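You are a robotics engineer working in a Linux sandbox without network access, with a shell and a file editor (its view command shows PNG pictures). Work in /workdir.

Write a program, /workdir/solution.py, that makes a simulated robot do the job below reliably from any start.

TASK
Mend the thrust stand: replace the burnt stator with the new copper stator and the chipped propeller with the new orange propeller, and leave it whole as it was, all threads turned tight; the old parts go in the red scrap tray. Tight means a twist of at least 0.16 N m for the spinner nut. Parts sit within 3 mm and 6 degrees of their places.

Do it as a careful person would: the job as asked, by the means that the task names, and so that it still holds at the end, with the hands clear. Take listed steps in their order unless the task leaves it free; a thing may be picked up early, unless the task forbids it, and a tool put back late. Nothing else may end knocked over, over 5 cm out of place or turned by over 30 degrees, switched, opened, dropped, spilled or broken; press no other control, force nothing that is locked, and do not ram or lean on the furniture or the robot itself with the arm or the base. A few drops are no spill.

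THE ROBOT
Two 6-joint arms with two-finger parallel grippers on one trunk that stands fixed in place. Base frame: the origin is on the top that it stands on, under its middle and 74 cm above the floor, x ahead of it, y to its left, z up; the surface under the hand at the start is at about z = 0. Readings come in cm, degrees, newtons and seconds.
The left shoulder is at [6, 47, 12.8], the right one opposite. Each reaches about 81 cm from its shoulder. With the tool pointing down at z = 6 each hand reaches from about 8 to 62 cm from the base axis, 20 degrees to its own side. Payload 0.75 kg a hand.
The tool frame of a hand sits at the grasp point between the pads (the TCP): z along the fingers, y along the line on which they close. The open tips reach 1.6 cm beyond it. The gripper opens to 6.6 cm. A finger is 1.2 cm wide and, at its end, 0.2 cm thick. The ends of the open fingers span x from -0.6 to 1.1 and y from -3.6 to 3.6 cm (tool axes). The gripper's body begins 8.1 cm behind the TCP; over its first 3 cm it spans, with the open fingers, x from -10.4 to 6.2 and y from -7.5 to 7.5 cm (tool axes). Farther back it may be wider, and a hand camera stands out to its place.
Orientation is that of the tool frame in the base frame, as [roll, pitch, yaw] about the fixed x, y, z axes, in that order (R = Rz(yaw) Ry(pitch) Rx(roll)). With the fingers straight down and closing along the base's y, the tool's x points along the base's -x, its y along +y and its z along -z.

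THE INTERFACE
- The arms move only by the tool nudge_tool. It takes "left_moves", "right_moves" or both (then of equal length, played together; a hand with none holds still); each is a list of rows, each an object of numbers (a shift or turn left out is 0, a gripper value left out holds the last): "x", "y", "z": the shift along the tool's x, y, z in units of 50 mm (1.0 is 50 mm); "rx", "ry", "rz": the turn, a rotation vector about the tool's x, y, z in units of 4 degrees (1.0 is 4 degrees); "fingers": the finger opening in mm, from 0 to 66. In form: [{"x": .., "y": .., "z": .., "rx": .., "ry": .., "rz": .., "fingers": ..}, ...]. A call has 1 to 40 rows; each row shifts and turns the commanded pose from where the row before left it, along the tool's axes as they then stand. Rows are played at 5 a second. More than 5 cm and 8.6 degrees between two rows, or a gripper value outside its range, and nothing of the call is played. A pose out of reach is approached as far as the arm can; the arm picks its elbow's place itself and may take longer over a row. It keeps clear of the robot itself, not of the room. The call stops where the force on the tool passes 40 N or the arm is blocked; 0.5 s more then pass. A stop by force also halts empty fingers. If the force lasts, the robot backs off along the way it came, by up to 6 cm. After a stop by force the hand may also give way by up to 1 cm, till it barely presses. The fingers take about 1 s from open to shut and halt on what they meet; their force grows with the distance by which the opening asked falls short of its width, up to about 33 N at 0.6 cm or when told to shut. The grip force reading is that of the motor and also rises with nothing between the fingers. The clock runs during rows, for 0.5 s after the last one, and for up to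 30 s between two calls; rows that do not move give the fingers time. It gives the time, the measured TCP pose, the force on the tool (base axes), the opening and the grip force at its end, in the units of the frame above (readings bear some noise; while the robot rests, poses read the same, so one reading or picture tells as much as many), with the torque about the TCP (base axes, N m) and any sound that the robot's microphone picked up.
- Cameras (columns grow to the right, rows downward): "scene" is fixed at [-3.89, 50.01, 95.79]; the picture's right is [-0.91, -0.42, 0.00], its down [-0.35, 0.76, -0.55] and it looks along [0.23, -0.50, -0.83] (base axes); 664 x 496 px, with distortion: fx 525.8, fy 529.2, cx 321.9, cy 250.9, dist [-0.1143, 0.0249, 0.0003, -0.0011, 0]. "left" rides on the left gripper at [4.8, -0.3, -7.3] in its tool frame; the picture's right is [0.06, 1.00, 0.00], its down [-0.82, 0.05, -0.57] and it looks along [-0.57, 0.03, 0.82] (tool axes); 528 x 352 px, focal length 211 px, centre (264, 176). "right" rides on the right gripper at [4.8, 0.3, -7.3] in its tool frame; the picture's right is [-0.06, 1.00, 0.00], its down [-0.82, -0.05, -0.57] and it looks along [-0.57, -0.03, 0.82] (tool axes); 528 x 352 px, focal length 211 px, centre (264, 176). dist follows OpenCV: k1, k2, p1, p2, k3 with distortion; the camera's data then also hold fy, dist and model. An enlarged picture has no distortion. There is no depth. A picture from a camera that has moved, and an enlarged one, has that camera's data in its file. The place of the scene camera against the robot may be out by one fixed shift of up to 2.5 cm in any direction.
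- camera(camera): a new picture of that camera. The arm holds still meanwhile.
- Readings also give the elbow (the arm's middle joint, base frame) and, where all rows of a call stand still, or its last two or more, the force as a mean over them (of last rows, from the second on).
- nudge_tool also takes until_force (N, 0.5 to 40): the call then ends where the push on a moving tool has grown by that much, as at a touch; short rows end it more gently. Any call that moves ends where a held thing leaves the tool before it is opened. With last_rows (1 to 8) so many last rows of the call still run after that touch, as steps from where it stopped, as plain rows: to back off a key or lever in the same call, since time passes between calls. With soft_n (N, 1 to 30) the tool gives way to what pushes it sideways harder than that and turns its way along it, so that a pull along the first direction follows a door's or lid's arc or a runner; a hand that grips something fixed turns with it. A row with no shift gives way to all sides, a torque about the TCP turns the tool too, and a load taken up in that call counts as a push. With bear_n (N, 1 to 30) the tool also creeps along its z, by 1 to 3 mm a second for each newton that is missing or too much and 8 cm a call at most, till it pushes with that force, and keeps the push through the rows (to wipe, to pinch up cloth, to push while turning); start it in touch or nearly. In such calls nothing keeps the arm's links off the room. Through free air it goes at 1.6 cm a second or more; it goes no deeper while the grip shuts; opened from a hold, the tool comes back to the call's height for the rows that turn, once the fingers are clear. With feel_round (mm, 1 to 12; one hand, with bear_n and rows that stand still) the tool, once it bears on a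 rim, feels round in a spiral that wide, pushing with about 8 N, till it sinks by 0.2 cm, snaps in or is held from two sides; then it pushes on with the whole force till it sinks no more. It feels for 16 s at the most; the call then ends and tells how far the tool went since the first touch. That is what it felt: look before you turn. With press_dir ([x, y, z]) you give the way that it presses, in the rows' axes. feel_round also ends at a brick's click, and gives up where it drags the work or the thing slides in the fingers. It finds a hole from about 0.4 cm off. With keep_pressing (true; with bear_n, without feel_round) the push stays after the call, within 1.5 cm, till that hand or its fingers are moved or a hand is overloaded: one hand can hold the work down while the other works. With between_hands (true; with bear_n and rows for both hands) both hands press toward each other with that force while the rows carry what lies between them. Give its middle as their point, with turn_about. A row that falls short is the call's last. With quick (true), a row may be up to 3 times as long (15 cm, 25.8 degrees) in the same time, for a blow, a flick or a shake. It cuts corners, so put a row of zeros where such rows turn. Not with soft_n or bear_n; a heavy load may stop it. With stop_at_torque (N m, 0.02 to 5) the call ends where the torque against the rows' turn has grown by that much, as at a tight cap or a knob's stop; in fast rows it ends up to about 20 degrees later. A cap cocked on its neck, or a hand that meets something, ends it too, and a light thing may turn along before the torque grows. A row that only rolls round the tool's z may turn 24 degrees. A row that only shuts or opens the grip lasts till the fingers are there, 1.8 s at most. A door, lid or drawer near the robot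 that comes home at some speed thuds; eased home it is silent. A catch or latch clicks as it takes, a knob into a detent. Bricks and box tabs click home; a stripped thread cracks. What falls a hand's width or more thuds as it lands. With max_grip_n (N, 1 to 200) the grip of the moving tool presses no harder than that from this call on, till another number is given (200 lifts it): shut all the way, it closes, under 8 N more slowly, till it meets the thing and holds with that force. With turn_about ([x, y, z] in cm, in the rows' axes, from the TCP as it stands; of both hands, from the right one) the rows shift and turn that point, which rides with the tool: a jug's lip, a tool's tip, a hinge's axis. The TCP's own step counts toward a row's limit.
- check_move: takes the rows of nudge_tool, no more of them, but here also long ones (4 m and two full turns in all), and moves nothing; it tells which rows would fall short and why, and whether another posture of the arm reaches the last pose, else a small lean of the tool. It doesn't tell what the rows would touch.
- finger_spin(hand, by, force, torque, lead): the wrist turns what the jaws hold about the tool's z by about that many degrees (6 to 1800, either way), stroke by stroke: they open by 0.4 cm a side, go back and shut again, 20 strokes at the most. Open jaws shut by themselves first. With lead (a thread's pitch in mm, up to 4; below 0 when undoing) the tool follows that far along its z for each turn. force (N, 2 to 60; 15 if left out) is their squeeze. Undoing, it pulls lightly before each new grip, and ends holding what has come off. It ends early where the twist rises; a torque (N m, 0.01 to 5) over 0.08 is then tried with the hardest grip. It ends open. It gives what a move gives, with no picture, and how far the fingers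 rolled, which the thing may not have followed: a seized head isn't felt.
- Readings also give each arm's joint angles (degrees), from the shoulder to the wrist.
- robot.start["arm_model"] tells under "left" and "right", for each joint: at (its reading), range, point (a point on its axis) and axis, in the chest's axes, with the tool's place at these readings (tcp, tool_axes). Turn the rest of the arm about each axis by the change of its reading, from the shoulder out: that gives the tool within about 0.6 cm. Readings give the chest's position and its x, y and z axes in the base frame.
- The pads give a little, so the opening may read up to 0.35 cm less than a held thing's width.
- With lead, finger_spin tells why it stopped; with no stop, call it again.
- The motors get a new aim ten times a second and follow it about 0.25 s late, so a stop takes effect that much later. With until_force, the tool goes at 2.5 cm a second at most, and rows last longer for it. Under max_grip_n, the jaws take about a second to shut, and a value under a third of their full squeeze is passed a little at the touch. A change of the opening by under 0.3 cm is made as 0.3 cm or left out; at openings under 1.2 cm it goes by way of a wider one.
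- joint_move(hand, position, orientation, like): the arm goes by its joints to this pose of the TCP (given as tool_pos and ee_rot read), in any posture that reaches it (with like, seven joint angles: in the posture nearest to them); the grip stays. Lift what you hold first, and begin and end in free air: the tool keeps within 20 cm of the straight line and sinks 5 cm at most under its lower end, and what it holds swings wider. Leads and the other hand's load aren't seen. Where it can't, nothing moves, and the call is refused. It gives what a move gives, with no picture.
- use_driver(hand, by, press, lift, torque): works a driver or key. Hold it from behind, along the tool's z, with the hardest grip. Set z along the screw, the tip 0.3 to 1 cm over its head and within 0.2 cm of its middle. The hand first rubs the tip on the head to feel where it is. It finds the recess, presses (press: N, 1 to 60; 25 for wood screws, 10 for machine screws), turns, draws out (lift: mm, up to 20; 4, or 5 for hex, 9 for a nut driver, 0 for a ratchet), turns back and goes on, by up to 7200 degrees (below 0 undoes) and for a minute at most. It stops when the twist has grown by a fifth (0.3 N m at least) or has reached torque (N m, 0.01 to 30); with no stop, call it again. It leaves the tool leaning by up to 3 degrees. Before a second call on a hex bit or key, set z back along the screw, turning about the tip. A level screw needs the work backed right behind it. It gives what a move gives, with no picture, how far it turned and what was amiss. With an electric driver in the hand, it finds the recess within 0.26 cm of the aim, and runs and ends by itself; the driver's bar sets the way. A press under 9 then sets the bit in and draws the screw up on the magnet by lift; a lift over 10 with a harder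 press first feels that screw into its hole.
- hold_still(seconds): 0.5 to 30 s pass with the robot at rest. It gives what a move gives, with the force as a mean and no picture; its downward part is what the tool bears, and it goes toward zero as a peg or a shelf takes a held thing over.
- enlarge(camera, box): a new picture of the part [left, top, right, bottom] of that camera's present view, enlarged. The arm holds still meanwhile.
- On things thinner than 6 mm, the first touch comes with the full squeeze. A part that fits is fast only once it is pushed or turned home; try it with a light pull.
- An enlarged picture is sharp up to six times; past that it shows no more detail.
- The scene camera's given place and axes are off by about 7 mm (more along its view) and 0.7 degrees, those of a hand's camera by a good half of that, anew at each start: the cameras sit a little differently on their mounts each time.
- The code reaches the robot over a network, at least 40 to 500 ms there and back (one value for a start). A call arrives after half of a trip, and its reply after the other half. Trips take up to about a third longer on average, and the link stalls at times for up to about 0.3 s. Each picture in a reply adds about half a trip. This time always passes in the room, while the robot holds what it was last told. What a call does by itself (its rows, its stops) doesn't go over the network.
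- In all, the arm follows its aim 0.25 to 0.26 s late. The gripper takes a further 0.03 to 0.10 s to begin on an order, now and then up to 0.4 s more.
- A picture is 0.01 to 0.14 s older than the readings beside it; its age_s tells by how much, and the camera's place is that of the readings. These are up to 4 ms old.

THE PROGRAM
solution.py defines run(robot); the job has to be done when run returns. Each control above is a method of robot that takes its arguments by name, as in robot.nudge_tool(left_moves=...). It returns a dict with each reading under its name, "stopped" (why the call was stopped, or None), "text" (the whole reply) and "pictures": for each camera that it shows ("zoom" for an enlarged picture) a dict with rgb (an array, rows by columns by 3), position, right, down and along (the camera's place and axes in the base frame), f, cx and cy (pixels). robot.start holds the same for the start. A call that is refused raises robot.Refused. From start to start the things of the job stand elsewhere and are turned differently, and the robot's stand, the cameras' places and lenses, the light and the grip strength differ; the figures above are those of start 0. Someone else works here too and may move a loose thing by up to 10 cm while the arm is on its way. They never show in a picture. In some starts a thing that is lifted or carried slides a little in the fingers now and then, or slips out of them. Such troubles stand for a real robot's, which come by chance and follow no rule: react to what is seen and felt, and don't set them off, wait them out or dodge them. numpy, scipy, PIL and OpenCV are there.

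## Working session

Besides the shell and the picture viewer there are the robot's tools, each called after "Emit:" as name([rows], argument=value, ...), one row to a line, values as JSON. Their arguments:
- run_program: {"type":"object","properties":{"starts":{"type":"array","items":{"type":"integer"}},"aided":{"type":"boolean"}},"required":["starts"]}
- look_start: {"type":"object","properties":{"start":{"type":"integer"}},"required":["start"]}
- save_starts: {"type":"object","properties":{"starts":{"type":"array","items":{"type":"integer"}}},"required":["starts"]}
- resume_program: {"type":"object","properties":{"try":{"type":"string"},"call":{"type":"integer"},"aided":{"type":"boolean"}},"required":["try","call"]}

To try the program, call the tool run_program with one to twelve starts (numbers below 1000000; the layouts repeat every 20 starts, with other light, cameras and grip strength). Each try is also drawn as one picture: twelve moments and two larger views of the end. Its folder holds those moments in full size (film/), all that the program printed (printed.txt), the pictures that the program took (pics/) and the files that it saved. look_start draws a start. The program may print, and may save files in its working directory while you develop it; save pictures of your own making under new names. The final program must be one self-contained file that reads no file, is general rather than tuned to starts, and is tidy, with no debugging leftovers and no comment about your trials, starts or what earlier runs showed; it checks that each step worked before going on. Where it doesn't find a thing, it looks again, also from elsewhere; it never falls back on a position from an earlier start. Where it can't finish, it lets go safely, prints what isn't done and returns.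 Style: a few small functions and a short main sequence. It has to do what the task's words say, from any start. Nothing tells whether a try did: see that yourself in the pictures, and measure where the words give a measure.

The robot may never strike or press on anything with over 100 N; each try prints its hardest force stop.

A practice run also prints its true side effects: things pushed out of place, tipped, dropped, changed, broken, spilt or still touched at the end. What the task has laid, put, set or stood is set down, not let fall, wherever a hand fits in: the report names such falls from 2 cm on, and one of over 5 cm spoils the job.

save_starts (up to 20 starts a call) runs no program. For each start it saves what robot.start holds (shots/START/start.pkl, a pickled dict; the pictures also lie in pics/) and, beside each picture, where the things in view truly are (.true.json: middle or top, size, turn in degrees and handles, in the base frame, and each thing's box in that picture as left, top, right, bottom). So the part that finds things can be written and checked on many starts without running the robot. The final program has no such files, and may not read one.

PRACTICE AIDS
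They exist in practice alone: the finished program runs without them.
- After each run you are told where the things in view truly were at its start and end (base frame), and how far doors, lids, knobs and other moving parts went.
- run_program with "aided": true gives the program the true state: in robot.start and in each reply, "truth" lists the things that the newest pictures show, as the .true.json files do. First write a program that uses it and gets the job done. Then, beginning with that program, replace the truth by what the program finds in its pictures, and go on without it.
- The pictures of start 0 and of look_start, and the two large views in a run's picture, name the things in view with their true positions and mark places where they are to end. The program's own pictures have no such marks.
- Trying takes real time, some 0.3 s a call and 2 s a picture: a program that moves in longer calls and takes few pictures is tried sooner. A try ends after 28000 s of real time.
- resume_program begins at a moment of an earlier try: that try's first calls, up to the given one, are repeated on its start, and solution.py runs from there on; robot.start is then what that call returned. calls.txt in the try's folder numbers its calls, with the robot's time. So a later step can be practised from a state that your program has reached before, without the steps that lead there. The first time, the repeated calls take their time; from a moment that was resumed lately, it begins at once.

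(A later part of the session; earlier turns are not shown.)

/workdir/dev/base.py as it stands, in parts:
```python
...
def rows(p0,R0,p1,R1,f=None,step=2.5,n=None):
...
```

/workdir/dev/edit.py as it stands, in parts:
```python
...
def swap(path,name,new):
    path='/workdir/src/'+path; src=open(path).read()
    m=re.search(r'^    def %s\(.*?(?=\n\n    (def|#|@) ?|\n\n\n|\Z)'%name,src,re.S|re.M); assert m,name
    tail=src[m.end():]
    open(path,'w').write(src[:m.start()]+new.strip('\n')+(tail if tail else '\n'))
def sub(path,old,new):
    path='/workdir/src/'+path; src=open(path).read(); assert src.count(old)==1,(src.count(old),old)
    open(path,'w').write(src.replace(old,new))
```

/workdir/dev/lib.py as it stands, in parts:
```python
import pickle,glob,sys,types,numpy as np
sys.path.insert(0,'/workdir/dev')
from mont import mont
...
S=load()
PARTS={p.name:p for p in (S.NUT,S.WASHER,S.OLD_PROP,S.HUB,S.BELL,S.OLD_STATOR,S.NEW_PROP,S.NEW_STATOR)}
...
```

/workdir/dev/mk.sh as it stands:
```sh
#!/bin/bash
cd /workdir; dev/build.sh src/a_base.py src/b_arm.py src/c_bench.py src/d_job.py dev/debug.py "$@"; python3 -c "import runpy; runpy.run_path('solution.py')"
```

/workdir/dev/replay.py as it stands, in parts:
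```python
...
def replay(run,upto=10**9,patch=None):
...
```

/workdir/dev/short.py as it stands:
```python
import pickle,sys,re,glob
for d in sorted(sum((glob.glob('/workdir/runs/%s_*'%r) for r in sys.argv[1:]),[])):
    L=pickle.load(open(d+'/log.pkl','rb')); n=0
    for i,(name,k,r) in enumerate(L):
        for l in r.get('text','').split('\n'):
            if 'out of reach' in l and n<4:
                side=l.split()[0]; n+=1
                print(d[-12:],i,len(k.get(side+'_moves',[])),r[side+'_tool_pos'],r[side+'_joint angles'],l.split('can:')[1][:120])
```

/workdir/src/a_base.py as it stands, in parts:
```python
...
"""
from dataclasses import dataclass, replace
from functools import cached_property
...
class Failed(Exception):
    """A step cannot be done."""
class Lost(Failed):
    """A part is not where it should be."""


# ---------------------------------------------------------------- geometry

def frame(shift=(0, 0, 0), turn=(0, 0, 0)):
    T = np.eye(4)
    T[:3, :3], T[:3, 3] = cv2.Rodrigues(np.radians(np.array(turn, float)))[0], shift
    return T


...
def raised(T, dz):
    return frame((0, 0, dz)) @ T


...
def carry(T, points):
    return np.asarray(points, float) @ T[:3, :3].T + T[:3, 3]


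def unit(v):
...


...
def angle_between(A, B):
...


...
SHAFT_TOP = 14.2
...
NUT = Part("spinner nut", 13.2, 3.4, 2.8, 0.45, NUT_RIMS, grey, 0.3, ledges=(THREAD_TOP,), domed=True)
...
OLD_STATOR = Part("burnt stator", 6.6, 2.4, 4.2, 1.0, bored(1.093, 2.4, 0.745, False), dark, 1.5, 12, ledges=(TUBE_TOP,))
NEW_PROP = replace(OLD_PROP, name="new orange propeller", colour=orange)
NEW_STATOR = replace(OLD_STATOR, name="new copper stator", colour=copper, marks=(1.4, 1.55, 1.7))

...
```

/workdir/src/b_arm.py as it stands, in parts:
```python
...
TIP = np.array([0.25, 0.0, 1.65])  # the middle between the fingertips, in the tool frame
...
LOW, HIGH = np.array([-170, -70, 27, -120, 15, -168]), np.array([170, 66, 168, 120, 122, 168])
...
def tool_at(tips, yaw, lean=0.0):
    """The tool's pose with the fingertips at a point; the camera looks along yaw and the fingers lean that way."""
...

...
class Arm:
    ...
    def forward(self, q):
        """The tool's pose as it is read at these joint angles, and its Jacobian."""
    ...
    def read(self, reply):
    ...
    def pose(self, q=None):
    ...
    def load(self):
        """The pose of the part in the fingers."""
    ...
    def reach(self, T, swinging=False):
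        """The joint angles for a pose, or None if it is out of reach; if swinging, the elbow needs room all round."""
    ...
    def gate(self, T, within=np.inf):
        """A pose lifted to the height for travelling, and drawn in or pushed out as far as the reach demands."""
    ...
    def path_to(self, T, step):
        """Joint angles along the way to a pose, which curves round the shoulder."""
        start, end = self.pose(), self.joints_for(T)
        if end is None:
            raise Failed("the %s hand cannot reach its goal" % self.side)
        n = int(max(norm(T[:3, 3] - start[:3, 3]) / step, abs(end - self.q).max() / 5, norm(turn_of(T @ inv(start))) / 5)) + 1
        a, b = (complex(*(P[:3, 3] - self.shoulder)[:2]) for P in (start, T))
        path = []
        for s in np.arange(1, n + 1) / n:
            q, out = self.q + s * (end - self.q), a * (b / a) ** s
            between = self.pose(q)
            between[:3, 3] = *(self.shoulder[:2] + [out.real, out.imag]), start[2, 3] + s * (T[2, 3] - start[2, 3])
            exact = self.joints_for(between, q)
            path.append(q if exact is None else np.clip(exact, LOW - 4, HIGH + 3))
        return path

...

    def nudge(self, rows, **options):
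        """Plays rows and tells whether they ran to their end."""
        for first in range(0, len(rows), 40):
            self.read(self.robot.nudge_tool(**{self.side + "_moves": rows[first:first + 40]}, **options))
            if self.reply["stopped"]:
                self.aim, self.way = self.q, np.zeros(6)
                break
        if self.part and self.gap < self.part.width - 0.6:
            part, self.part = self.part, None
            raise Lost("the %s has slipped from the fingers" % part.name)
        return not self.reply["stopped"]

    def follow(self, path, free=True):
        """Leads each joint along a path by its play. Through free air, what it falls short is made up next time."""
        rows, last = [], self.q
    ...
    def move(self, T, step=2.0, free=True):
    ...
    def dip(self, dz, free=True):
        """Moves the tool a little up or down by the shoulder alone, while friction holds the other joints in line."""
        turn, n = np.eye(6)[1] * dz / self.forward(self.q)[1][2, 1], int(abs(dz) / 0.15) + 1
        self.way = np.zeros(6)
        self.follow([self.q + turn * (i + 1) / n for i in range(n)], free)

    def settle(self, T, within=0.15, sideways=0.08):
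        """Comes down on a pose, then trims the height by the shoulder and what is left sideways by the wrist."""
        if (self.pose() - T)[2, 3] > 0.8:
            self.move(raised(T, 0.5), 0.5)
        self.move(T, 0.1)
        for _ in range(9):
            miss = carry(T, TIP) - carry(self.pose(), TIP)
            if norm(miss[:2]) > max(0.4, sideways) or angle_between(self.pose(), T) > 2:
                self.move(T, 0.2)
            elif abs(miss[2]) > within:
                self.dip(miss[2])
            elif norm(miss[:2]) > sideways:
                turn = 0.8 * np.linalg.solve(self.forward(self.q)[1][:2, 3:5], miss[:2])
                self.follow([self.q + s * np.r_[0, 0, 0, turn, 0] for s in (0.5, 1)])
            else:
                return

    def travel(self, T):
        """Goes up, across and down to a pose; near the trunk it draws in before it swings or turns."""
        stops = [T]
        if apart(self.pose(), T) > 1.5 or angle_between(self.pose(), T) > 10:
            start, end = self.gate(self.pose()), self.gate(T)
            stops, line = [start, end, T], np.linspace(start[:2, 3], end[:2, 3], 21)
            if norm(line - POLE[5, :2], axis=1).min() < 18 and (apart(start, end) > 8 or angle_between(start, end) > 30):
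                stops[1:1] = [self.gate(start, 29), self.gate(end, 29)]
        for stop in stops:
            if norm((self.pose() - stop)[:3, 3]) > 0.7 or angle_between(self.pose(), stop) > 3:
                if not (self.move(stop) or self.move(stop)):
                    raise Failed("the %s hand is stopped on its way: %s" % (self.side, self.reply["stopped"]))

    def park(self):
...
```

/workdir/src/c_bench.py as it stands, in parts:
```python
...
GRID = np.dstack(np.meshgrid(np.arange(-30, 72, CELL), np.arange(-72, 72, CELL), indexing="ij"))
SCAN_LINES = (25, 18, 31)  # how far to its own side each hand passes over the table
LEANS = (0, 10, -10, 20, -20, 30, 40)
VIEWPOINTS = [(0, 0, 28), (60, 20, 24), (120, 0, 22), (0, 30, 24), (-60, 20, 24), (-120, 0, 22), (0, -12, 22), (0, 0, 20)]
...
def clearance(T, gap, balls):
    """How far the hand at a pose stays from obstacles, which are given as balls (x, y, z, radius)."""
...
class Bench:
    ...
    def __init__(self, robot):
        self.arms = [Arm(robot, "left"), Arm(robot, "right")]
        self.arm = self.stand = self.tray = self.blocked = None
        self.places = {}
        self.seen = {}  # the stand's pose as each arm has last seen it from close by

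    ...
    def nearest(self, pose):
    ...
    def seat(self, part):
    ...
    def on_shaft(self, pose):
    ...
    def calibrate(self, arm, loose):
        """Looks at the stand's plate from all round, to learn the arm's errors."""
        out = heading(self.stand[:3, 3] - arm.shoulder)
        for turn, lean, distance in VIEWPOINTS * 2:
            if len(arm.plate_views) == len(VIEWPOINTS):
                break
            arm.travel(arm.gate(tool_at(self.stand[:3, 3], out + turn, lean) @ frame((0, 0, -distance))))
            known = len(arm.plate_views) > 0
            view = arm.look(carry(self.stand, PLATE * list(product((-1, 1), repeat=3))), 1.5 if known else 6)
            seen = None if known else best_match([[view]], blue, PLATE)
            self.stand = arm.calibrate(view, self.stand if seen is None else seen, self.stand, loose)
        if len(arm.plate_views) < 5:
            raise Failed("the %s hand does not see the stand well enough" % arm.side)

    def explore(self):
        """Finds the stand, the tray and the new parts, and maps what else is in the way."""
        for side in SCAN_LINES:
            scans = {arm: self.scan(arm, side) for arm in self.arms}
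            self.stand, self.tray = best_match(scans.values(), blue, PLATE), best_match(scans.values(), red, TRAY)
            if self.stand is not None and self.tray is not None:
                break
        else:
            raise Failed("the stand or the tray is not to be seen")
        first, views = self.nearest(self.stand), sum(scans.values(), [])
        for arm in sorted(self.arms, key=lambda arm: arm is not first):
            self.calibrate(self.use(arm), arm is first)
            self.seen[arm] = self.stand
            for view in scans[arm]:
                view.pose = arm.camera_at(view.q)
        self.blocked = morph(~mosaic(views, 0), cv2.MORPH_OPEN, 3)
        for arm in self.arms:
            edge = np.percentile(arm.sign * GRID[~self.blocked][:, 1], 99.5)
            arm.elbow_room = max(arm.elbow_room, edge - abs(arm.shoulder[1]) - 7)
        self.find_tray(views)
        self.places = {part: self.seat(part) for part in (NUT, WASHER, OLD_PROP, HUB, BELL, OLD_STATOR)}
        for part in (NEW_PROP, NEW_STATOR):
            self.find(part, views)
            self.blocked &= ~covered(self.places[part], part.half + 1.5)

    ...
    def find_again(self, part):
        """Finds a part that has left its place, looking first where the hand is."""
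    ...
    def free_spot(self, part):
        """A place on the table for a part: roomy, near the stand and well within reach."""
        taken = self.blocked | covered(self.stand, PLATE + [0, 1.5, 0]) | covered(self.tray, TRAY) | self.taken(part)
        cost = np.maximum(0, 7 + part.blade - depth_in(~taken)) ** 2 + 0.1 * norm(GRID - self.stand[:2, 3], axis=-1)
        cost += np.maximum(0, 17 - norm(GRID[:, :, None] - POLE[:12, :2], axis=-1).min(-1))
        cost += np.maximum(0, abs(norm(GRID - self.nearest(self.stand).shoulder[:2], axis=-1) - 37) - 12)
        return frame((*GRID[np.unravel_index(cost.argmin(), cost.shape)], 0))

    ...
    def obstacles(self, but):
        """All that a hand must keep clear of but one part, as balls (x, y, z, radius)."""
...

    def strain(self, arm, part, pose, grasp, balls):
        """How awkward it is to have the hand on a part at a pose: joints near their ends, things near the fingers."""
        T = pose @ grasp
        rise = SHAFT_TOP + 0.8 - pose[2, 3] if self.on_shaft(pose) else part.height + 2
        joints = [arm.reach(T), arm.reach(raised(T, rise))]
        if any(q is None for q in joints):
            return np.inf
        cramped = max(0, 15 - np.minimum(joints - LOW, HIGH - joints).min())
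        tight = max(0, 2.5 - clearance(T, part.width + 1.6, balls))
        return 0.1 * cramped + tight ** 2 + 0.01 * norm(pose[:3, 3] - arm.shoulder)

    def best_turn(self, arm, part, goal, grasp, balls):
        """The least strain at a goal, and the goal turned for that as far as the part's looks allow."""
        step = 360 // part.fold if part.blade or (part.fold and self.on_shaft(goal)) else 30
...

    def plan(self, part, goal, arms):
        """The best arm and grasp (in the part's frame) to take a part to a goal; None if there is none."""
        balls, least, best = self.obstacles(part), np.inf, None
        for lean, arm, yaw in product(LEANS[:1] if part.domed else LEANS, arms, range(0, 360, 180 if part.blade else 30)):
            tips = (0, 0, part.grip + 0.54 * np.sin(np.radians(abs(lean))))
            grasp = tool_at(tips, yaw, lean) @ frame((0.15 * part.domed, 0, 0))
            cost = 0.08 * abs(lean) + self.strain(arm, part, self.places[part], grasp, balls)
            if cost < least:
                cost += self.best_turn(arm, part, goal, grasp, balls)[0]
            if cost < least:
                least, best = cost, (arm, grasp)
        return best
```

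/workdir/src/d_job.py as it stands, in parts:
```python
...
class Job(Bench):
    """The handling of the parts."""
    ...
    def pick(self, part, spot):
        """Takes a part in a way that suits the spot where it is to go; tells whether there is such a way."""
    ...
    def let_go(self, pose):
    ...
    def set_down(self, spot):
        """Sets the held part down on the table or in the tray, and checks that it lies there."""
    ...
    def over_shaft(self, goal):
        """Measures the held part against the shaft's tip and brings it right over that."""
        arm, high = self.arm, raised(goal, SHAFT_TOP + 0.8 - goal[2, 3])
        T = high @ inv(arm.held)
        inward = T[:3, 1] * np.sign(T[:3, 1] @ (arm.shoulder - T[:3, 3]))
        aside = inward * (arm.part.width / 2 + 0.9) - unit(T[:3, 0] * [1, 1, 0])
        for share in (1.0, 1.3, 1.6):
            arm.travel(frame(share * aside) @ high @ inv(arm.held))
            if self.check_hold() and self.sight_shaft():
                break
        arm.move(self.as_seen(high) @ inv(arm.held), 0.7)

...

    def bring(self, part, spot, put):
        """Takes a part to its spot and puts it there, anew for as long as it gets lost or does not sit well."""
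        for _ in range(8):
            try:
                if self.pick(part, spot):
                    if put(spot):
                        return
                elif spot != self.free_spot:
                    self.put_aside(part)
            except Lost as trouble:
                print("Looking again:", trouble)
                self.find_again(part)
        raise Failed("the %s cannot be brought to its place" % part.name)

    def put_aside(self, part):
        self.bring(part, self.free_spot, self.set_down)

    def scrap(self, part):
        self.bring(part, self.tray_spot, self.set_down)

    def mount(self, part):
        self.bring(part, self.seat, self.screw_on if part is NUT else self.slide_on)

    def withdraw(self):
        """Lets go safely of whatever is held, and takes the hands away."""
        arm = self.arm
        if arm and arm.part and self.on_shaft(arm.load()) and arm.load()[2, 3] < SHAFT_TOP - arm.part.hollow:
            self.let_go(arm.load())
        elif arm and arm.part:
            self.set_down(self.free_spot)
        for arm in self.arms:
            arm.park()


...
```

```bash
cd /workdir && cat > /tmp/e.py <<'EOF'
import sys,re; sys.path.insert(0,'/workdir/dev')
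from edit import *
A,B,C,D='a_base.py','b_arm.py','c_bench.py','d_job.py'
sub(A,'''    """A part is not where it should be."""
''','''    """A part is not where it should be."""


class Stuck(Failed):
    """A hand does not get to where it should go."""
''')
sub(A,'from dataclasses import','from collections import Counter\nfrom contextlib import suppress\nfrom dataclasses import')
sub(B,'raise Failed("the %s hand cannot reach its goal"','raise Stuck("the %s hand cannot reach its goal"')
swap(B,'nudge','''
    def nudge(self, rows, **options):
        """Plays rows and tells whether they ran to their end."""
        for first in range(0, len(rows), 40):
            self.read(self.robot.nudge_tool(**{self.side + "_moves": rows[first:first + 40]}, **options))
            halted = self.reply["stopped"] or "out of reach" in self.reply["text"]
            if halted:
                self.aim, self.way = self.q, np.zeros(6)
                break
        if self.part and self.gap < self.part.width - 0.6:
            part, self.part = self.part, None
            raise Lost("the %s has slipped from the fingers" % part.name)
        return not halted
''')
sub(B,'        self.follow([self.q + turn * (i + 1) / n for i in range(n)], free)','        return self.follow([self.q + turn * (i + 1) / n for i in range(n)], free)')
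swap(B,'settle','''
    def settle(self, T, within=0.15, sideways=0.08):
        """Comes down on a pose, then trims the height by the shoulder and what is left sideways by the wrist."""
        if (self.pose() - T)[2, 3] > 0.8:
            self.move(raised(T, 0.5), 0.5)
        going = self.move(T, 0.1)
        for _ in range(9):
            miss = carry(T, TIP) - carry(self.pose(), TIP)
            if not going or (abs(miss[2]) < within and norm(miss[:2]) < sideways and angle_between(self.pose(), T) < 2):
                break
            if norm(miss[:2]) > max(0.4, sideways) or angle_between(self.pose(), T) > 2:
                going = self.move(T, 0.2)
            elif abs(miss[2]) > within:
                going = self.dip(miss[2])
            else:
                turn = 0.8 * np.linalg.solve(self.forward(self.q)[1][:2, 3:5], miss[:2])
                going = self.follow([self.q + s * np.r_[0, 0, 0, turn, 0] for s in (0.5, 1)])
        if norm(carry(T, TIP) - carry(self.pose(), TIP)) > 1.2:
            raise Stuck("the %s hand does not get down to its goal" % self.side)
''')
sub(B,'''                if not (self.move(stop) or self.move(stop)):
                    raise Failed("the %s hand is stopped on its way: %s" % (self.side, self.reply["stopped"]))''','''                if not (self.move(stop) or norm((self.pose() - stop)[:3, 3]) < 2.5 or self.move(stop)):
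                    raise Stuck("the %s hand is stopped on its way" % self.side)''')
sub(C,'LEANS = (0, 10, -10, 20, -20, 30, 40)','LEANS = (0, 10, -10, 20, -20, 30, -30, 40)')
sub(C,'''            arm.travel(arm.gate(tool_at(self.stand[:3, 3], out + turn, lean) @ frame((0, 0, -distance))))
''','''            with suppress(Stuck):
                arm.travel(arm.gate(tool_at(self.stand[:3, 3], out + turn, lean) @ frame((0, 0, -distance))))
''')
sub(C,'''        self.seen = {}  #''','''        self.tried = Counter()  # how often each grasp has been chosen in the present step
        self.seen = {}  #''')
sub(C,'''        cost += np.maximum(0, abs(norm(GRID - self.nearest(self.stand).shoulder[:2], axis=-1) - 37) - 12)
''','''        carrier = self.arm if self.arm.part else self.nearest(self.places[part])
        for arm, farthest in ((self.nearest(self.stand), 49), (carrier, 54)):
            distance = norm(GRID - arm.shoulder[:2], axis=-1)
            cost += abs(distance - np.clip(distance, 25, farthest))
''')
swap(C,'strain','''
    def strain(self, arm, part, pose, grasp, balls):
        """How awkward it is to have the hand on a part at a pose: joints near their ends, things or the arm's foot close by."""
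        T, out = pose @ grasp, unit((pose[:3, 3] - arm.shoulder) * [1, 1, 0])
        above = frame(2.5 * out + [0, 0, SHAFT_TOP + 0.8 - pose[2, 3]] if self.on_shaft(pose) else (0, 0, part.height + 2))
        joints = [arm.reach(T), arm.reach(above @ T)]
        if any(q is None for q in joints):
            return np.inf
        cramped = max(0, 15 - np.minimum(joints - LOW, HIGH - joints).min())
        tight = max(0, 2.5 - clearance(T, part.width + 1.6, balls))
        inward = max(0, 19.5 - 4 * max(0, -T[:3, 0] @ out) ** 4 - norm((carry(T, (0, 0, -7.5)) - arm.shoulder)[:2]))
        return 0.1 * cramped + tight ** 2 + inward ** 2 + 0.01 * norm(pose[:3, 3] - arm.shoulder)
''')
swap(C,'plan','''
    def plan(self, part, goal, arms):
        """The best arm and grasp (in the part's frame) to take a part to a goal; None if there is none."""
        balls, least, best = self.obstacles(part), np.inf, None
        for lean, arm, yaw in product(LEANS[:1] if part.domed else LEANS, arms, range(0, 360, 180 if part.blade else 30)):
            tips = (0, 0, part.grip + 0.54 * np.sin(np.radians(abs(lean))))
            grasp = tool_at(tips, yaw, lean) @ frame((0.15 * part.domed, 0, 0))
            cost = 0.08 * abs(lean) + self.tried[lean, arm, yaw] ** 2 / 2 + self.strain(arm, part, self.places[part], grasp, balls)
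            if cost < least:
                cost += self.best_turn(arm, part, goal, grasp, balls)[0]
            if cost < least:
                least, best, chosen = cost, (arm, grasp), (lean, arm, yaw)
        self.tried.update([chosen] if best else [])
        return best
''')
swap(D,'bring','''
    def bring(self, part, spot, put):
        """Takes a part to its spot and puts it there, anew for as long as something goes wrong or it does not sit well."""
        self.tried.clear()
        lost = False
        for _ in range(10):
            try:
                if lost:
                    self.find_again(part)
                lost = False
                self.unload()
                if self.pick(part, spot):
                    if put(spot):
                        return
                elif spot != self.free_spot:
                    self.put_aside(part)
            except (Lost, Stuck) as trouble:
                print("Trying again:", trouble)
                lost = lost or isinstance(trouble, Lost)
        raise Failed("the %s cannot be brought to its place" % part.name)
''')
swap(D,'withdraw','''
    def unload(self):
        """Lets go safely of whatever is held."""
        arm = self.arm
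        if arm and arm.part and self.on_shaft(arm.load()) and arm.load()[2, 3] < SHAFT_TOP - arm.part.hollow:
            self.let_go(arm.load())
        elif arm and arm.part:
            self.set_down(self.free_spot)

    def withdraw(self):
        self.unload()
        for arm in self.arms:
            arm.park()
''')
EOF
python3 /tmp/e.py; cat > /tmp/a.py <<'EOF'
import sys,time; sys.path.insert(0,'/workdir/dev')
from lib import *
from replay import replay
for run,upto,name in (('017_start114',446,'NEW_PROP'),('017_start113',295,'NEW_STATOR')):
    g,J=replay(run,upto)
    class Rb: pass
    rb=Rb(); rb.start=g['LOG'].start; b=S.Job(rb)
    for a,o in zip(b.arms,J.arms):
        for k in ('q','error','lens','elbow_room'): setattr(a,k,getattr(o,k))
    b.stand,b.tray,b.blocked=J.stand,J.tray,J.blocked; b.places={PARTS[p.name]:v for p,v in J.places.items()}; b.arm=b.arms[1]
    p=getattr(S,name); print(run,[a.elbow_room for a in b.arms])
    for i in range(4):
        t=time.time(); arm,grasp=b.plan(p,b.seat(p),b.arms); print([(k[0],k[1].side,k[2],n) for k,n in b.tried.items()],arm.reach(b.places[p]@grasp),arm.reach(b.best_turn(arm,p,b.seat(p),grasp,b.obstacles(p))[1]@grasp),'%.1fs'%(time.time()-t))
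    print(b.free_spot(p)[:2,3])
    if name=='NEW_STATOR':
        for xy in ((35,2),(35,-3),(35,-8),(36.5,0)):
            b.stand=S.frame((*xy,0)); r=b.plan(S.NUT,b.seat(S.NUT),[b.nearest(b.stand)]); print(xy,r and r[0].reach(b.seat(S.NUT)@r[1]))
EOF
python3 /tmp/a.py
```

```text
017_start114 [3.5, np.float64(8.5)]
[(40, 'right', 180, 1)] [ 47.02   5.04 140.51 -17.24  69.51 166.14] [ 52.76   9.72 104.58  38.12  36.06 -59.87] 0.1s
[(40, 'right', 180, 1), (-30, 'right', 0, 1)] [ 45.39  -1.90 144.73 -15.72  62.65 -16.50] [  54.30   12.56   97.09   24.11   45.37  133.29] 0.1s
[(40, 'right', 180, 2), (-30, 'right', 0, 1)] [ 47.02   5.04 140.51 -17.24  69.51 166.14] [ 52.76   9.72 104.58  38.12  36.06 -59.87] 0.1s
[(40, 'right', 180, 2), (-30, 'right', 0, 2)] [ 45.39  -1.90 144.73 -15.72  62.65 -16.50] [  54.30   12.56   97.09   24.11   45.37  133.29] 0.1s
[ 38.00 -46.50]
017_start113 [np.float64(8.009999999999998), 3.5]
[(20, 'right', 270, 1)] [ 37.52  17.70 109.68 -21.45  65.17 137.97] [60.77 32.14 71.59 -3.81 55.39  2.50] 1.8s
[(20, 'right', 270, 1), (20, 'right', 300, 1)] [ 39.57  12.46 117.93 -28.21  54.48 115.90] [60.77 32.14 71.59 -3.81 55.39  2.50] 1.8s
[(20, 'right', 270, 1), (20, 'right', 300, 1), (-20, 'right', 60, 1)] [ 33.31  22.35 102.30 -13.50  72.49 -21.08] [  56.92   33.76   69.02    8.76   60.46  144.17] 1.9s
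[(20, 'right', 270, 1), (20, 'right', 300, 1), (-20, 'right', 60, 1), (-20, 'right', 90, 1)] [ 37.58  18.55 108.57 -21.32  65.14 -42.10] [  56.92   33.76   69.02    8.76   60.46  144.17] 2.0s
[ 14.00   4.00]
(35, 2) None
(35, -3) None
(35, -8) [  55.92   26.31   67.57   -3.71   85.47 -152.13]
(36.5, 0) None
```

```bash
cd /workdir && cat > /tmp/e.py <<'EOF'
import sys,re; sys.path.insert(0,'/workdir/dev')
from edit import *
A,B,C,D='a_base.py','b_arm.py','c_bench.py','d_job.py'
sub(C,'frame(2.5 * out + [0, 0, SHAFT_TOP + 0.8 - pose[2, 3]] if','frame(out * (part is not NUT) + [0, 0, SHAFT_TOP + 0.8 - pose[2, 3]] if')
sub(C,'0.1 * cramped','0.15 * cramped')
sub(C,'''            cost = 0.08 * abs(lean) + self.tried[lean, arm, yaw] ** 2 / 2 + self.strain(arm, part, self.places[part], grasp, balls)
''','''            cost = 0.08 * abs(lean) + 0.15 * max(0, lean - 20) + 0.5 * self.tried[lean, arm, yaw] ** 2
            cost += self.strain(arm, part, self.places[part], grasp, balls)
''')
sub(D,'''            arm.travel(frame(share * aside) @ high @ inv(arm.held))
''','''            with suppress(Stuck):
                arm.travel(frame(share * aside) @ high @ inv(arm.held))
''')
EOF
python3 /tmp/e.py; sed -i 's/print(xy,r and r\[0\].reach(b.seat(S.NUT)@r\[1\]))/print(xy,r and r[0].reach(S.raised(b.seat(S.NUT),1.8)@r[1]))/' /tmp/a.py; python3 /tmp/a.py
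```

```text
017_start114 [3.5, np.float64(8.5)]
[(-30, 'right', 0, 1)] [ 45.39  -1.90 144.73 -15.72  62.65 -16.50] [  54.30   12.56   97.09   24.11   45.37  133.29] 0.2s
[(-30, 'right', 0, 2)] [ 45.39  -1.90 144.73 -15.72  62.65 -16.50] [  54.30   12.56   97.09   24.11   45.37  133.29] 0.2s
[(-30, 'right', 0, 3)] [ 45.39  -1.90 144.73 -15.72  62.65 -16.50] [  54.30   12.56   97.09   24.11   45.37  133.29] 0.2s
[(-30, 'right', 0, 3), (-20, 'right', 0, 1)] [ 40.84  -9.99 149.36 -13.15  55.95 -22.56] [  56.88   16.71   87.90   13.33   56.68  143.46] 0.2s
[ 38.00 -46.50]
017_start113 [np.float64(8.009999999999998), 3.5]
[(20, 'right', 270, 1)] [ 37.52  17.70 109.68 -21.45  65.17 137.97] [ 64.85  34.25  67.94 -16.45  60.75  40.95] 1.8s
[(20, 'right', 270, 1), (20, 'right', 300, 1)] [ 39.57  12.46 117.93 -28.21  54.48 115.90] [ 64.85  34.25  67.94 -16.45  60.75  40.95] 1.9s
[(20, 'right', 270, 1), (20, 'right', 300, 1), (-20, 'right', 60, 1)] [ 33.31  22.35 102.30 -13.50  72.49 -21.08] [  65.39   34.18   68.29  -16.32   60.70 -138.55] 1.7s
[(20, 'right', 270, 1), (20, 'right', 300, 1), (-20, 'right', 60, 1), (-20, 'right', 90, 1)] [ 37.58  18.55 108.57 -21.32  65.14 -42.10] [  65.39   34.18   68.29  -16.32   60.70 -138.55] 2.3s
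[ 14.00   4.00]
(35, 2) [  57.19   39.93   39.97    1.14  101.19 -151.84]
(35, -3) [ 58.78  37.91  44.41  -3.76  96.80 -59.26]
(35, -8) [  55.92   26.18   64.34   -3.71   88.83 -152.12]
(36.5, 0) None
```

```bash
cd /workdir && dev/mk.sh
```

```text
(no output)
```

Emit:
run_program(starts=[113,114,121,122,123,124,125,126,127,128,133,134], aided=true)

```text
start 113: the program ran to its end; ended at 1416 s after 712 calls; force stops 1, the hardest at 48 N; side effects: none; picture: runs/019_start113/film.png
truly, at the start (base frame, cm): new copper stator middle [37.6, -31.9, 1.2], turned -149.0 degrees; motor bell middle [35.0, 2.0, 8.5], turned -90.0 degrees; knurled drive hub middle [35.0, 2.0, 10.7], turned -90.0 degrees; new orange propeller middle [10.2, -11.6, 0.6], turned -24.0 degrees; red prop washer middle [35.0, 2.0, 12.8], turned -90.0 degrees; spinner nut middle [35.0, 2.0, 14.9], turned -90.0 degrees; chipped propeller middle [35.0, 2.0, 11.9], turned -90.0 degrees; red scrap tray top [33.3, 33.0, 0.4], turned -79.0 degrees; red scrap tray middle [33.3, 33.0, 1.5], turned -79.0 degrees; thrust stand leaflet middle [65.0, -1.3, 13.3], turned -87.0 degrees
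truly, at the end (base frame, cm): new copper stator middle [35.0, 2.0, 7.8], turned -30.0 degrees; motor bell middle [35.0, 2.1, 8.5], turned -90.0 degrees; knurled drive hub middle [35.0, 2.0, 10.7], turned -90.0 degrees; new orange propeller middle [35.0, 2.0, 11.9], turned -91.0 degrees; red prop washer middle [34.9, 2.0, 12.8], turned -27.0 degrees; spinner nut middle [35.0, 2.0, 14.9], turned 101.0 degrees; burnt stator middle [35.7, 33.3, 1.6], turned 10.0 degrees; chipped propeller middle [30.2, 32.2, 1.0], turned -80.0 degrees; red scrap tray top [33.3, 33.0, 0.4], turned -79.0 degrees; red scrap tray middle [33.3, 33.0, 1.5], turned -79.0 degrees
   [call 171 nudge_tool stopped: stopped in row 8 (left hand): the force on the tool passed its limit at 48 N (the readings are from after the stop); the commanded pose is now the measured one]
Trying again: the spinner nut has slipped from the fingers
Trying again: the red prop washer has been moved
   [call 701 nudge_tool stopped: stopped in row 19 (left hand): the torque grew by the amount asked; the commanded pose is now the measured one]
   [call 708 nudge_tool stopped: stopped in row 5 (left hand): the torque grew by the amount asked; the commanded pose is now the measured one]
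The thrust stand is mended.

start 114: the program ran to its end; ended at 932 s after 581 calls; force stops 0; side effects: none; picture: runs/019_start114/film.png
truly, at the start (base frame, cm): new copper stator middle [25.3, -18.8, 1.2], turned 27.0 degrees; motor bell middle [30.0, -3.0, 8.5], turned -90.0 degrees; knurled drive hub middle [30.0, -3.0, 10.7], turned -90.0 degrees; new orange propeller middle [20.1, -41.0, 0.6], turned 73.0 degrees; red prop washer middle [30.0, -3.0, 12.8], turned -90.0 degrees; spinner nut middle [30.0, -3.0, 14.9], turned -90.0 degrees; burnt stator middle [30.0, -3.0, 7.8], turned -90.0 degrees; chipped propeller middle [30.0, -3.0, 11.9], turned -90.0 degrees; red scrap tray top [38.1, 28.8, 0.4], turned -86.0 degrees; red scrap tray middle [38.1, 28.8, 1.5], turned -86.0 degrees; thrust stand leaflet middle [59.0, -14.7, 13.3], turned -79.0 degrees
truly, at the end (base frame, cm): motor bell middle [30.0, -3.0, 8.5], turned -90.0 degrees; knurled drive hub middle [30.0, -3.0, 10.7], turned -90.0 degrees; new orange propeller middle [20.7, -49.0, 0.6], turned 71.0 degrees; red prop washer middle [34.7, -21.4, 0.4], turned -60.0 degrees; spinner nut middle [16.5, -9.1, 1.7], turned 23.0 degrees; burnt stator middle [40.4, 29.0, 1.6], turned 4.0 degrees; chipped propeller middle [34.8, 28.7, 1.0], turned -80.0 degrees; red scrap tray top [38.1, 28.8, 0.4], turned -86.0 degrees; red scrap tray middle [38.1, 28.8, 1.5], turned -86.0 degrees; thrust stand leaflet middle [59.0, -14.7, 13.3], turned -79.0 degrees
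   [call 281 nudge_tool stopped: stopped in row 7 (right hand): the held thing left the tool; the commanded pose is now the measured one]
Trying again: the motor bell has slipped from the fingers
Trying again: the new orange propeller has been moved
Stopped: the new orange propeller is not to be found
Not done: mount the new orange propeller; mount the red prop washer; mount the spinner nut

start 121: the program ran to its end; ended at 1049 s after 635 calls; force stops 0; side effects: none; picture: runs/019_start121/film.png
truly, at the start (base frame, cm): new copper stator middle [41.4, -34.5, 1.2], turned -23.0 degrees; motor bell middle [35.0, -3.0, 8.5], turned -90.0 degrees; knurled drive hub middle [35.0, -3.0, 10.7], turned -90.0 degrees; new orange propeller middle [16.7, -20.3, 0.6], turned -155.0 degrees; red prop washer middle [35.0, -3.0, 12.8], turned -90.0 degrees; spinner nut middle [35.0, -3.0, 14.9], turned -90.0 degrees; burnt stator middle [35.0, -3.0, 7.8], turned -90.0 degrees; chipped propeller middle [35.0, -3.0, 11.9], turned -90.0 degrees; red scrap tray top [30.3, 27.8, 0.4], turned -89.0 degrees; red scrap tray middle [30.3, 27.8, 1.5], turned -89.0 degrees
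truly, at the end (base frame, cm): new copper stator middle [35.0, -3.0, 7.8], turned -30.0 degrees; motor bell middle [35.0, -3.1, 8.5], turned -90.0 degrees; knurled drive hub middle [35.0, -3.0, 10.7], turned -91.0 degrees; new orange propeller middle [35.0, -2.9, 11.9], turned -91.0 degrees; red prop washer middle [35.1, -3.0, 12.8], turned -91.0 degrees; spinner nut middle [35.0, -3.0, 14.9], turned 40.0 degrees; burnt stator middle [28.0, 27.6, 1.6], turned 0.0 degrees; chipped propeller middle [33.4, 27.4, 1.0], turned -90.0 degrees; red scrap tray top [30.3, 27.8, 0.4], turned -89.0 degrees; red scrap tray middle [30.3, 27.8, 1.5], turned -89.0 degrees
   [call 619 nudge_tool stopped: stopped in row 39 (right hand): the torque grew by the amount asked; the commanded pose is now the measured one]
   [call 631 nudge_tool stopped: stopped in row 3 (right hand): the torque grew by the amount asked; the commanded pose is now the measured one]
The thrust stand is mended.

start 122: the program ran to its end; ended at 1055 s after 603 calls; force stops 0; side effects: none; picture: runs/019_start122/film.png
truly, at the start (base frame, cm): new copper stator middle [24.6, -16.4, 1.2], turned -163.0 degrees; motor bell middle [25.0, 2.0, 8.5], turned -90.0 degrees; knurled drive hub middle [25.0, 2.0, 10.7], turned -90.0 degrees; new orange propeller middle [27.2, -30.2, 0.6], turned 174.0 degrees; red prop washer middle [25.0, 2.0, 12.8], turned -90.0 degrees; spinner nut middle [25.0, 2.0, 14.9], turned -90.0 degrees; burnt stator middle [25.0, 2.0, 7.8], turned -90.0 degrees; chipped propeller middle [25.0, 2.0, 11.9], turned -90.0 degrees; red scrap tray top [30.5, 29.5, 0.4], turned -91.0 degrees; red scrap tray middle [30.5, 29.5, 1.5], turned -91.0 degrees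; thrust stand leaflet middle [54.7, -8.5, 13.3], turned -88.0 degrees
truly, at the end (base frame, cm): new copper stator middle [25.0, 2.0, 7.8], turned -150.0 degrees; motor bell middle [25.0, 2.0, 8.5], turned -91.0 degrees; knurled drive hub middle [25.0, 2.0, 10.7], turned -90.0 degrees; new orange propeller middle [25.0, 2.0, 11.9], turned -91.0 degrees; red prop washer middle [25.1, 2.0, 12.8], turned -89.0 degrees; spinner nut middle [25.0, 2.0, 14.9], turned -160.0 degrees; burnt stator middle [33.1, 29.5, 1.6], turned 0.0 degrees; chipped propeller middle [27.4, 29.4, 1.0], turned -89.0 degrees; red scrap tray top [30.5, 29.5, 0.4], turned -91.0 degrees; red scrap tray middle [30.5, 29.5, 1.5], turned -91.0 degrees; thrust stand leaflet middle [54.7, -8.5, 13.3], turned -88.0 degrees
   [call 588 nudge_tool stopped: stopped in row 36 (left hand): the torque grew by the amount asked; the commanded pose is now the measured one]
   [call 599 nudge_tool stopped: stopped in row 3 (left hand): the torque grew by the amount asked; the commanded pose is now the measured one]
The thrust stand is mended.

start 123: the program ran to its end; ended at 1066 s after 574 calls; force stops 0; side effects: none; picture: runs/019_start123/film.png
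truly, at the start (base frame, cm): new copper stator middle [25.1, -29.8, 1.2], turned 38.0 degrees; motor bell middle [30.0, 2.0, 8.5], turned -90.0 degrees; knurled drive hub middle [30.0, 2.0, 10.7], turned -90.0 degrees; new orange propeller middle [31.2, -11.7, 0.6], turned -170.0 degrees; red prop washer middle [30.0, 2.0, 12.8], turned -90.0 degrees; spinner nut middle [30.0, 2.0, 14.9], turned -90.0 degrees; burnt stator middle [30.0, 2.0, 7.8], turned -90.0 degrees; chipped propeller middle [30.0, 2.0, 11.9], turned -90.0 degrees; red scrap tray top [45.2, 29.6, 0.4], turned -110.0 degrees; red scrap tray middle [45.2, 29.6, 1.5], turned -110.0 degrees; thrust stand leaflet middle [58.0, -13.1, 13.3], turned -84.0 degrees
truly, at the end (base frame, cm): new copper stator middle [30.0, 2.1, 7.8], turned 30.0 degrees; motor bell middle [30.0, 2.1, 8.5], turned -90.0 degrees; knurled drive hub middle [30.0, 2.0, 10.7], turned -91.0 degrees; new orange propeller middle [30.0, 2.0, 11.9], turned -91.0 degrees; red prop washer middle [30.0, 2.1, 12.8], turned 179.0 degrees; spinner nut middle [30.0, 2.0, 14.9], turned 151.0 degrees; burnt stator middle [47.5, 28.8, 1.6], turned -20.0 degrees; chipped propeller middle [42.2, 30.5, 1.0], turned -110.0 degrees; red scrap tray top [45.2, 29.6, 0.4], turned -110.0 degrees; red scrap tray middle [45.2, 29.6, 1.5], turned -110.0 degrees; thrust stand leaflet middle [58.0, -13.1, 13.3], turned -84.0 degrees
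   [call 562 nudge_tool stopped: stopped in row 3 (left hand): the torque grew by the amount asked; the commanded pose is now the measured one]
   [call 570 nudge_tool stopped: stopped in row 3 (left hand): the torque grew by the amount asked; the commanded pose is now the measured one]
The thrust stand is mended.

start 124: the program ran to its end; ended at 1061 s after 572 calls; force stops 0; side effects: none; picture: runs/019_start124/film.png
truly, at the start (base frame, cm): new copper stator middle [22.1, -26.0, 1.2], turned 6.0 degrees; motor bell middle [10.0, -8.0, 8.5], turned -90.0 degrees; knurled drive hub middle [10.0, -8.0, 10.7], turned -90.0 degrees; new orange propeller middle [-7.6, -16.7, 0.6], turned 159.0 degrees; red prop washer middle [10.0, -8.0, 12.8], turned -90.0 degrees; spinner nut middle [10.0, -8.0, 14.9], turned -90.0 degrees; chipped propeller middle [10.0, -8.0, 11.9], turned -90.0 degrees; red scrap tray top [17.4, 22.1, 0.4], turned -79.0 degrees; thrust stand leaflet middle [40.9, -7.1, 13.3], turned -91.0 degrees; red scrap tray middle [17.4, 22.1, 1.5], turned -79.0 degrees
truly, at the end (base frame, cm): new copper stator middle [10.0, -8.0, 7.8], turned 0.0 degrees; motor bell middle [9.9, -8.0, 8.5], turned -91.0 degrees; knurled drive hub middle [10.0, -8.1, 10.7], turned -82.0 degrees; new orange propeller middle [10.0, -7.9, 11.9], turned -89.0 degrees; red prop washer middle [10.0, -8.0, 12.8], turned -91.0 degrees; spinner nut middle [10.0, -8.0, 14.9], turned -122.0 degrees; burnt stator middle [19.7, 22.4, 1.6], turned 12.0 degrees; chipped propeller middle [14.4, 21.3, 1.0], turned -79.0 degrees; red scrap tray top [17.4, 22.1, 0.4], turned -79.0 degrees; red scrap tray middle [17.4, 22.1, 1.5], turned -79.0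 degrees; thrust stand leaflet middle [40.9, -7.1, 13.3], turned -91.0 degrees
   [call 560 nudge_tool stopped: stopped in row 39 (right hand): the torque grew by the amount asked; the commanded pose is now the measured one]
   [call 567 nudge_tool stopped: stopped in row 6 (right hand): the torque grew by the amount asked; the commanded pose is now the measured one]
The thrust stand is mended.

start 125: the program ran to its end; ended at 882 s after 531 calls; force stops 0; side effects: none; picture: runs/019_start125/film.png
truly, at the start (base frame, cm): new copper stator middle [16.3, -36.5, 1.2], turned -48.0 degrees; motor bell middle [30.0, -8.0, 8.5], turned -90.0 degrees; knurled drive hub middle [30.0, -8.0, 10.7], turned -90.0 degrees; new orange propeller middle [29.2, -25.9, 0.6], turned 162.0 degrees; red prop washer middle [30.0, -8.0, 12.8], turned -90.0 degrees; spinner nut middle [30.0, -8.0, 14.9], turned -90.0 degrees; burnt stator middle [30.0, -8.0, 7.8], turned -90.0 degrees; chipped propeller middle [30.0, -8.0, 11.9], turned -90.0 degrees; red scrap tray top [36.0, 22.4, 0.4], turned -90.0 degrees; thrust stand leaflet middle [58.0, -9.7, 13.3], turned -96.0 degrees; red scrap tray middle [36.0, 22.4, 1.5], turned -90.0 degrees
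truly, at the end (base frame, cm): new copper stator middle [30.0, -8.0, 7.8], turned 30.0 degrees; motor bell middle [30.0, -8.1, 8.5], turned -89.0 degrees; knurled drive hub middle [30.0, -8.0, 10.7], turned -91.0 degrees; new orange propeller middle [30.0, -8.0, 11.9], turned -91.0 degrees; red prop washer middle [30.0, -8.0, 12.8], turned -90.0 degrees; spinner nut middle [30.0, -8.0, 14.9], turned 45.0 degrees; burnt stator middle [38.6, 22.2, 1.6], turned 0.0 degrees; chipped propeller middle [33.0, 22.1, 1.0], turned -90.0 degrees; red scrap tray top [36.0, 22.4, 0.4], turned -90.0 degrees; red scrap tray middle [36.0, 22.4, 1.5], turned -90.0 degrees; thrust stand leaflet middle [58.0, -9.7, 13.3], turned -96.0 degrees
   [call 517 nudge_tool stopped: stopped in row 11 (right hand): the torque grew by the amount asked; the commanded pose is now the measured one]
   [call 527 nudge_tool stopped: stopped in row 3 (right hand): the torque grew by the amount asked; the commanded pose is now the measured one]
The thrust stand is mended.

start 126: the program ran to its end; ended at 1150 s after 639 calls; force stops 0; side effects: none; picture: runs/019_start126/film.png
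truly, at the start (base frame, cm): new copper stator middle [48.3, -30.6, 1.2], turned 60.0 degrees; motor bell middle [30.0, 2.0, 8.5], turned -90.0 degrees; knurled drive hub middle [30.0, 2.0, 10.7], turned -90.0 degrees; new orange propeller middle [41.8, -8.7, 0.6], turned 69.0 degrees; red prop washer middle [30.0, 2.0, 12.8], turned -90.0 degrees; spinner nut middle [30.0, 2.0, 14.9], turned -90.0 degrees; burnt stator middle [30.0, 2.0, 7.8], turned -90.0 degrees; chipped propeller middle [30.0, 2.0, 11.9], turned -90.0 degrees; red scrap tray top [31.5, 33.9, 0.4], turned -110.0 degrees; red scrap tray middle [31.5, 33.9, 1.5], turned -110.0 degrees; thrust stand leaflet middle [62.6, -2.8, 13.3], turned -91.0 degrees
truly, at the end (base frame, cm): new copper stator middle [30.0, 2.0, 7.8], turned 120.0 degrees; motor bell middle [30.0, 1.9, 8.5], turned -89.0 degrees; knurled drive hub middle [29.9, 2.0, 10.7], turned -90.0 degrees; new orange propeller middle [30.0, 1.9, 11.9], turned 89.0 degrees; red prop washer middle [30.0, 1.9, 12.8], turned -96.0 degrees; spinner nut middle [30.0, 2.0, 14.9], turned 155.0 degrees; burnt stator middle [28.9, 34.2, 1.6], turned -21.0 degrees; chipped propeller middle [33.7, 32.2, 1.0], turned -111.0 degrees; red scrap tray top [31.5, 33.9, 0.4], turned -110.0 degrees; red scrap tray middle [31.5, 33.9, 1.5], turned -110.0 degrees
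   [call 627 nudge_tool stopped: stopped in row 3 (left hand): the torque grew by the amount asked; the commanded pose is now the measured one]
   [call 635 nudge_tool stopped: stopped in row 3 (left hand): the torque grew by the amount asked; the commanded pose is now the measured one]
The thrust stand is mended.

start 127: the program ran to its end; ended at 937 s after 542 calls; force stops 0; side effects: none; picture: runs/019_start127/film.png
truly, at the start (base frame, cm): new copper stator middle [14.3, -24.5, 1.2], turned 68.0 degrees; motor bell middle [35.0, -8.0, 8.5], turned -90.0 degrees; knurled drive hub middle [35.0, -8.0, 10.7], turned -90.0 degrees; new orange propeller middle [44.9, -20.8, 0.6], turned 80.0 degrees; red prop washer middle [35.0, -8.0, 12.8], turned -90.0 degrees; spinner nut middle [35.0, -8.0, 14.9], turned -90.0 degrees; burnt stator middle [35.0, -8.0, 7.8], turned -90.0 degrees; chipped propeller middle [35.0, -8.0, 11.9], turned -90.0 degrees; red scrap tray top [35.3, 26.2, 0.4], turned -89.0 degrees; red scrap tray middle [35.3, 26.2, 1.5], turned -89.0 degrees
truly, at the end (base frame, cm): new copper stator middle [35.0, -8.1, 7.8], turned 60.0 degrees; motor bell middle [35.0, -7.9, 8.5], turned -89.0 degrees; knurled drive hub middle [35.0, -8.1, 10.7], turned -91.0 degrees; new orange propeller middle [34.9, -8.0, 11.9], turned 89.0 degrees; red prop washer middle [35.0, -8.0, 12.8], turned -102.0 degrees; spinner nut middle [35.0, -8.0, 14.9], turned 40.0 degrees; burnt stator middle [32.9, 26.3, 1.6], turned 27.0 degrees; chipped propeller middle [38.1, 26.0, 1.0], turned -92.0 degrees; red scrap tray top [35.3, 26.2, 0.4], turned -89.0 degrees; red scrap tray middle [35.3, 26.2, 1.5], turned -89.0 degrees
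   [call 530 nudge_tool stopped: stopped in row 38 (right hand): the torque grew by the amount asked; the commanded pose is now the measured one]
   [call 538 nudge_tool stopped: stopped in row 3 (right hand): the torque grew by the amount asked; the commanded pose is now the measured one]
The thrust stand is mended.

start 128: the program ran to its end; ended at 1167 s after 641 calls; force stops 0; side effects: none; picture: runs/019_start128/film.png
truly, at the start (base frame, cm): new copper stator middle [45.2, -15.8, 1.2], turned 98.0 degrees; motor bell middle [35.0, -3.0, 8.5], turned -90.0 degrees; knurled drive hub middle [35.0, -3.0, 10.7], turned -90.0 degrees; new orange propeller middle [24.5, -28.1, 0.6], turned 124.0 degrees; red prop washer middle [35.0, -3.0, 12.8], turned -90.0 degrees; spinner nut middle [35.0, -3.0, 14.9], turned -90.0 degrees; burnt stator middle [35.0, -3.0, 7.8], turned -90.0 degrees; chipped propeller middle [35.0, -3.0, 11.9], turned -90.0 degrees; red scrap tray top [27.5, 25.0, 0.4], turned -70.0 degrees; red scrap tray middle [27.5, 25.0, 1.5], turned -70.0 degrees; thrust stand leaflet middle [65.0, -4.5, 13.3], turned -84.0 degrees
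truly, at the end (base frame, cm): new copper stator middle [35.1, -3.0, 7.8], turned 90.0 degrees; motor bell middle [35.0, -3.0, 8.5], turned -90.0 degrees; knurled drive hub middle [35.0, -3.0, 10.7], turned -91.0 degrees; new orange propeller middle [35.0, -3.0, 11.9], turned -90.0 degrees; red prop washer middle [35.0, -3.0, 12.8], turned -102.0 degrees; spinner nut middle [35.0, -3.0, 14.9], turned 16.0 degrees; burnt stator middle [29.6, 25.6, 1.6], turned 24.0 degrees; chipped propeller middle [24.5, 23.8, 1.0], turned -72.0 degrees; red scrap tray top [27.5, 25.0, 0.4], turned -70.0 degrees; red scrap tray middle [27.5, 25.0, 1.5], turned -70.0 degrees
Trying again: the new copper stator has been moved
   [call 629 nudge_tool stopped: stopped in row 34 (right hand): the torque grew by the amount asked; the commanded pose is now the measured one]
   [call 637 nudge_tool stopped: stopped in row 3 (right hand): the torque grew by the amount asked; the commanded pose is now the measured one]
The thrust stand is mended.

start 133: the program ran to its end; ended at 166 s after 92 calls; force stops 0; side effects: none; picture: runs/019_start133/film.png
truly, at the start (base frame, cm): new copper stator middle [37.6, -31.9, 1.2], turned -149.0 degrees; motor bell middle [35.0, 2.0, 8.5], turned -90.0 degrees; knurled drive hub middle [35.0, 2.0, 10.7], turned -90.0 degrees; new orange propeller middle [10.2, -11.6, 0.6], turned -24.0 degrees; spinner nut middle [35.0, 2.0, 14.9], turned -90.0 degrees; burnt stator middle [35.0, 2.0, 7.8], turned -90.0 degrees; chipped propeller middle [35.0, 2.0, 11.9], turned -90.0 degrees; red scrap tray top [33.3, 33.0, 0.4], turned -79.0 degrees; red scrap tray middle [33.3, 33.0, 1.5], turned -79.0 degrees; thrust stand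 leaflet middle [65.0, -1.3, 13.3], turned -87.0 degrees
truly, at the end (base frame, cm): new copper stator middle [37.6, -31.9, 1.2], turned -149.0 degrees; motor bell middle [35.0, 2.0, 8.5], turned -90.0 degrees; knurled drive hub middle [35.0, 2.0, 10.7], turned -90.0 degrees; new orange propeller middle [10.2, -11.6, 0.6], turned -24.0 degrees; red prop washer middle [35.0, 2.0, 12.8], turned -90.0 degrees; spinner nut middle [35.0, 2.0, 14.9], turned -90.0 degrees; burnt stator middle [35.0, 2.0, 7.8], turned -90.0 degrees; chipped propeller middle [35.0, 2.0, 11.9], turned -90.0 degrees; red scrap tray top [33.3, 33.0, 0.4], turned -79.0 degrees; red scrap tray middle [33.3, 33.0, 1.5], turned -79.0 degrees
Stopped: the right hand does not see the stand well enough
Not done: put aside the spinner nut; put aside the red prop washer; scrap the chipped propeller; put aside the knurled drive hub; put aside the motor bell; scrap the burnt stator; mount the new copper stator; mount the motor bell; mount the knurled drive hub; mount the new orange propeller; mount the red prop washer; mount the spinner nut

start 134: the program ran to its end; ended at 1135 s after 679 calls; force stops 0; side effects: none; picture: runs/019_start134/film.png
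truly, at the start (base frame, cm): new copper stator middle [25.3, -18.8, 1.2], turned 27.0 degrees; motor bell middle [30.0, -3.0, 8.5], turned -90.0 degrees; knurled drive hub middle [30.0, -3.0, 10.7], turned -90.0 degrees; new orange propeller middle [20.1, -41.0, 0.6], turned 73.0 degrees; red prop washer middle [30.0, -3.0, 12.8], turned -90.0 degrees; spinner nut middle [30.0, -3.0, 14.9], turned -90.0 degrees; burnt stator middle [30.0, -3.0, 7.8], turned -90.0 degrees; chipped propeller middle [30.0, -3.0, 11.9], turned -90.0 degrees; red scrap tray top [38.1, 28.8, 0.4], turned -86.0 degrees; red scrap tray middle [38.1, 28.8, 1.5], turned -86.0 degrees; thrust stand leaflet middle [59.0, -14.7, 13.3], turned -79.0 degrees
truly, at the end (base frame, cm): new copper stator middle [30.0, -3.0, 7.8], turned 30.0 degrees; motor bell middle [30.0, -3.1, 8.5], turned -91.0 degrees; knurled drive hub middle [30.0, -3.0, 10.7], turned -90.0 degrees; new orange propeller middle [30.0, -3.0, 11.9], turned 89.0 degrees; red prop washer middle [30.0, -3.0, 12.8], turned -91.0 degrees; spinner nut middle [30.0, -3.0, 14.9], turned 9.0 degrees; burnt stator middle [40.4, 28.7, 1.6], turned 4.0 degrees; chipped propeller middle [34.8, 28.3, 1.0], turned -88.0 degrees; red scrap tray top [38.1, 28.8, 0.4], turned -86.0 degrees; red scrap tray middle [38.1, 28.8, 1.5], turned -86.0 degrees; thrust stand leaflet middle [59.0, -14.7, 13.3], turned -79.0 degrees
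Trying again: the new orange propeller has been moved
   [call 669 nudge_tool stopped: stopped in row 18 (right hand): the torque grew by the amount asked; the commanded pose is now the measured one]
   [call 675 nudge_tool stopped: stopped in row 4 (right hand): the torque grew by the amount asked; the commanded pose is now the measured one]
The thrust stand is mended.
```

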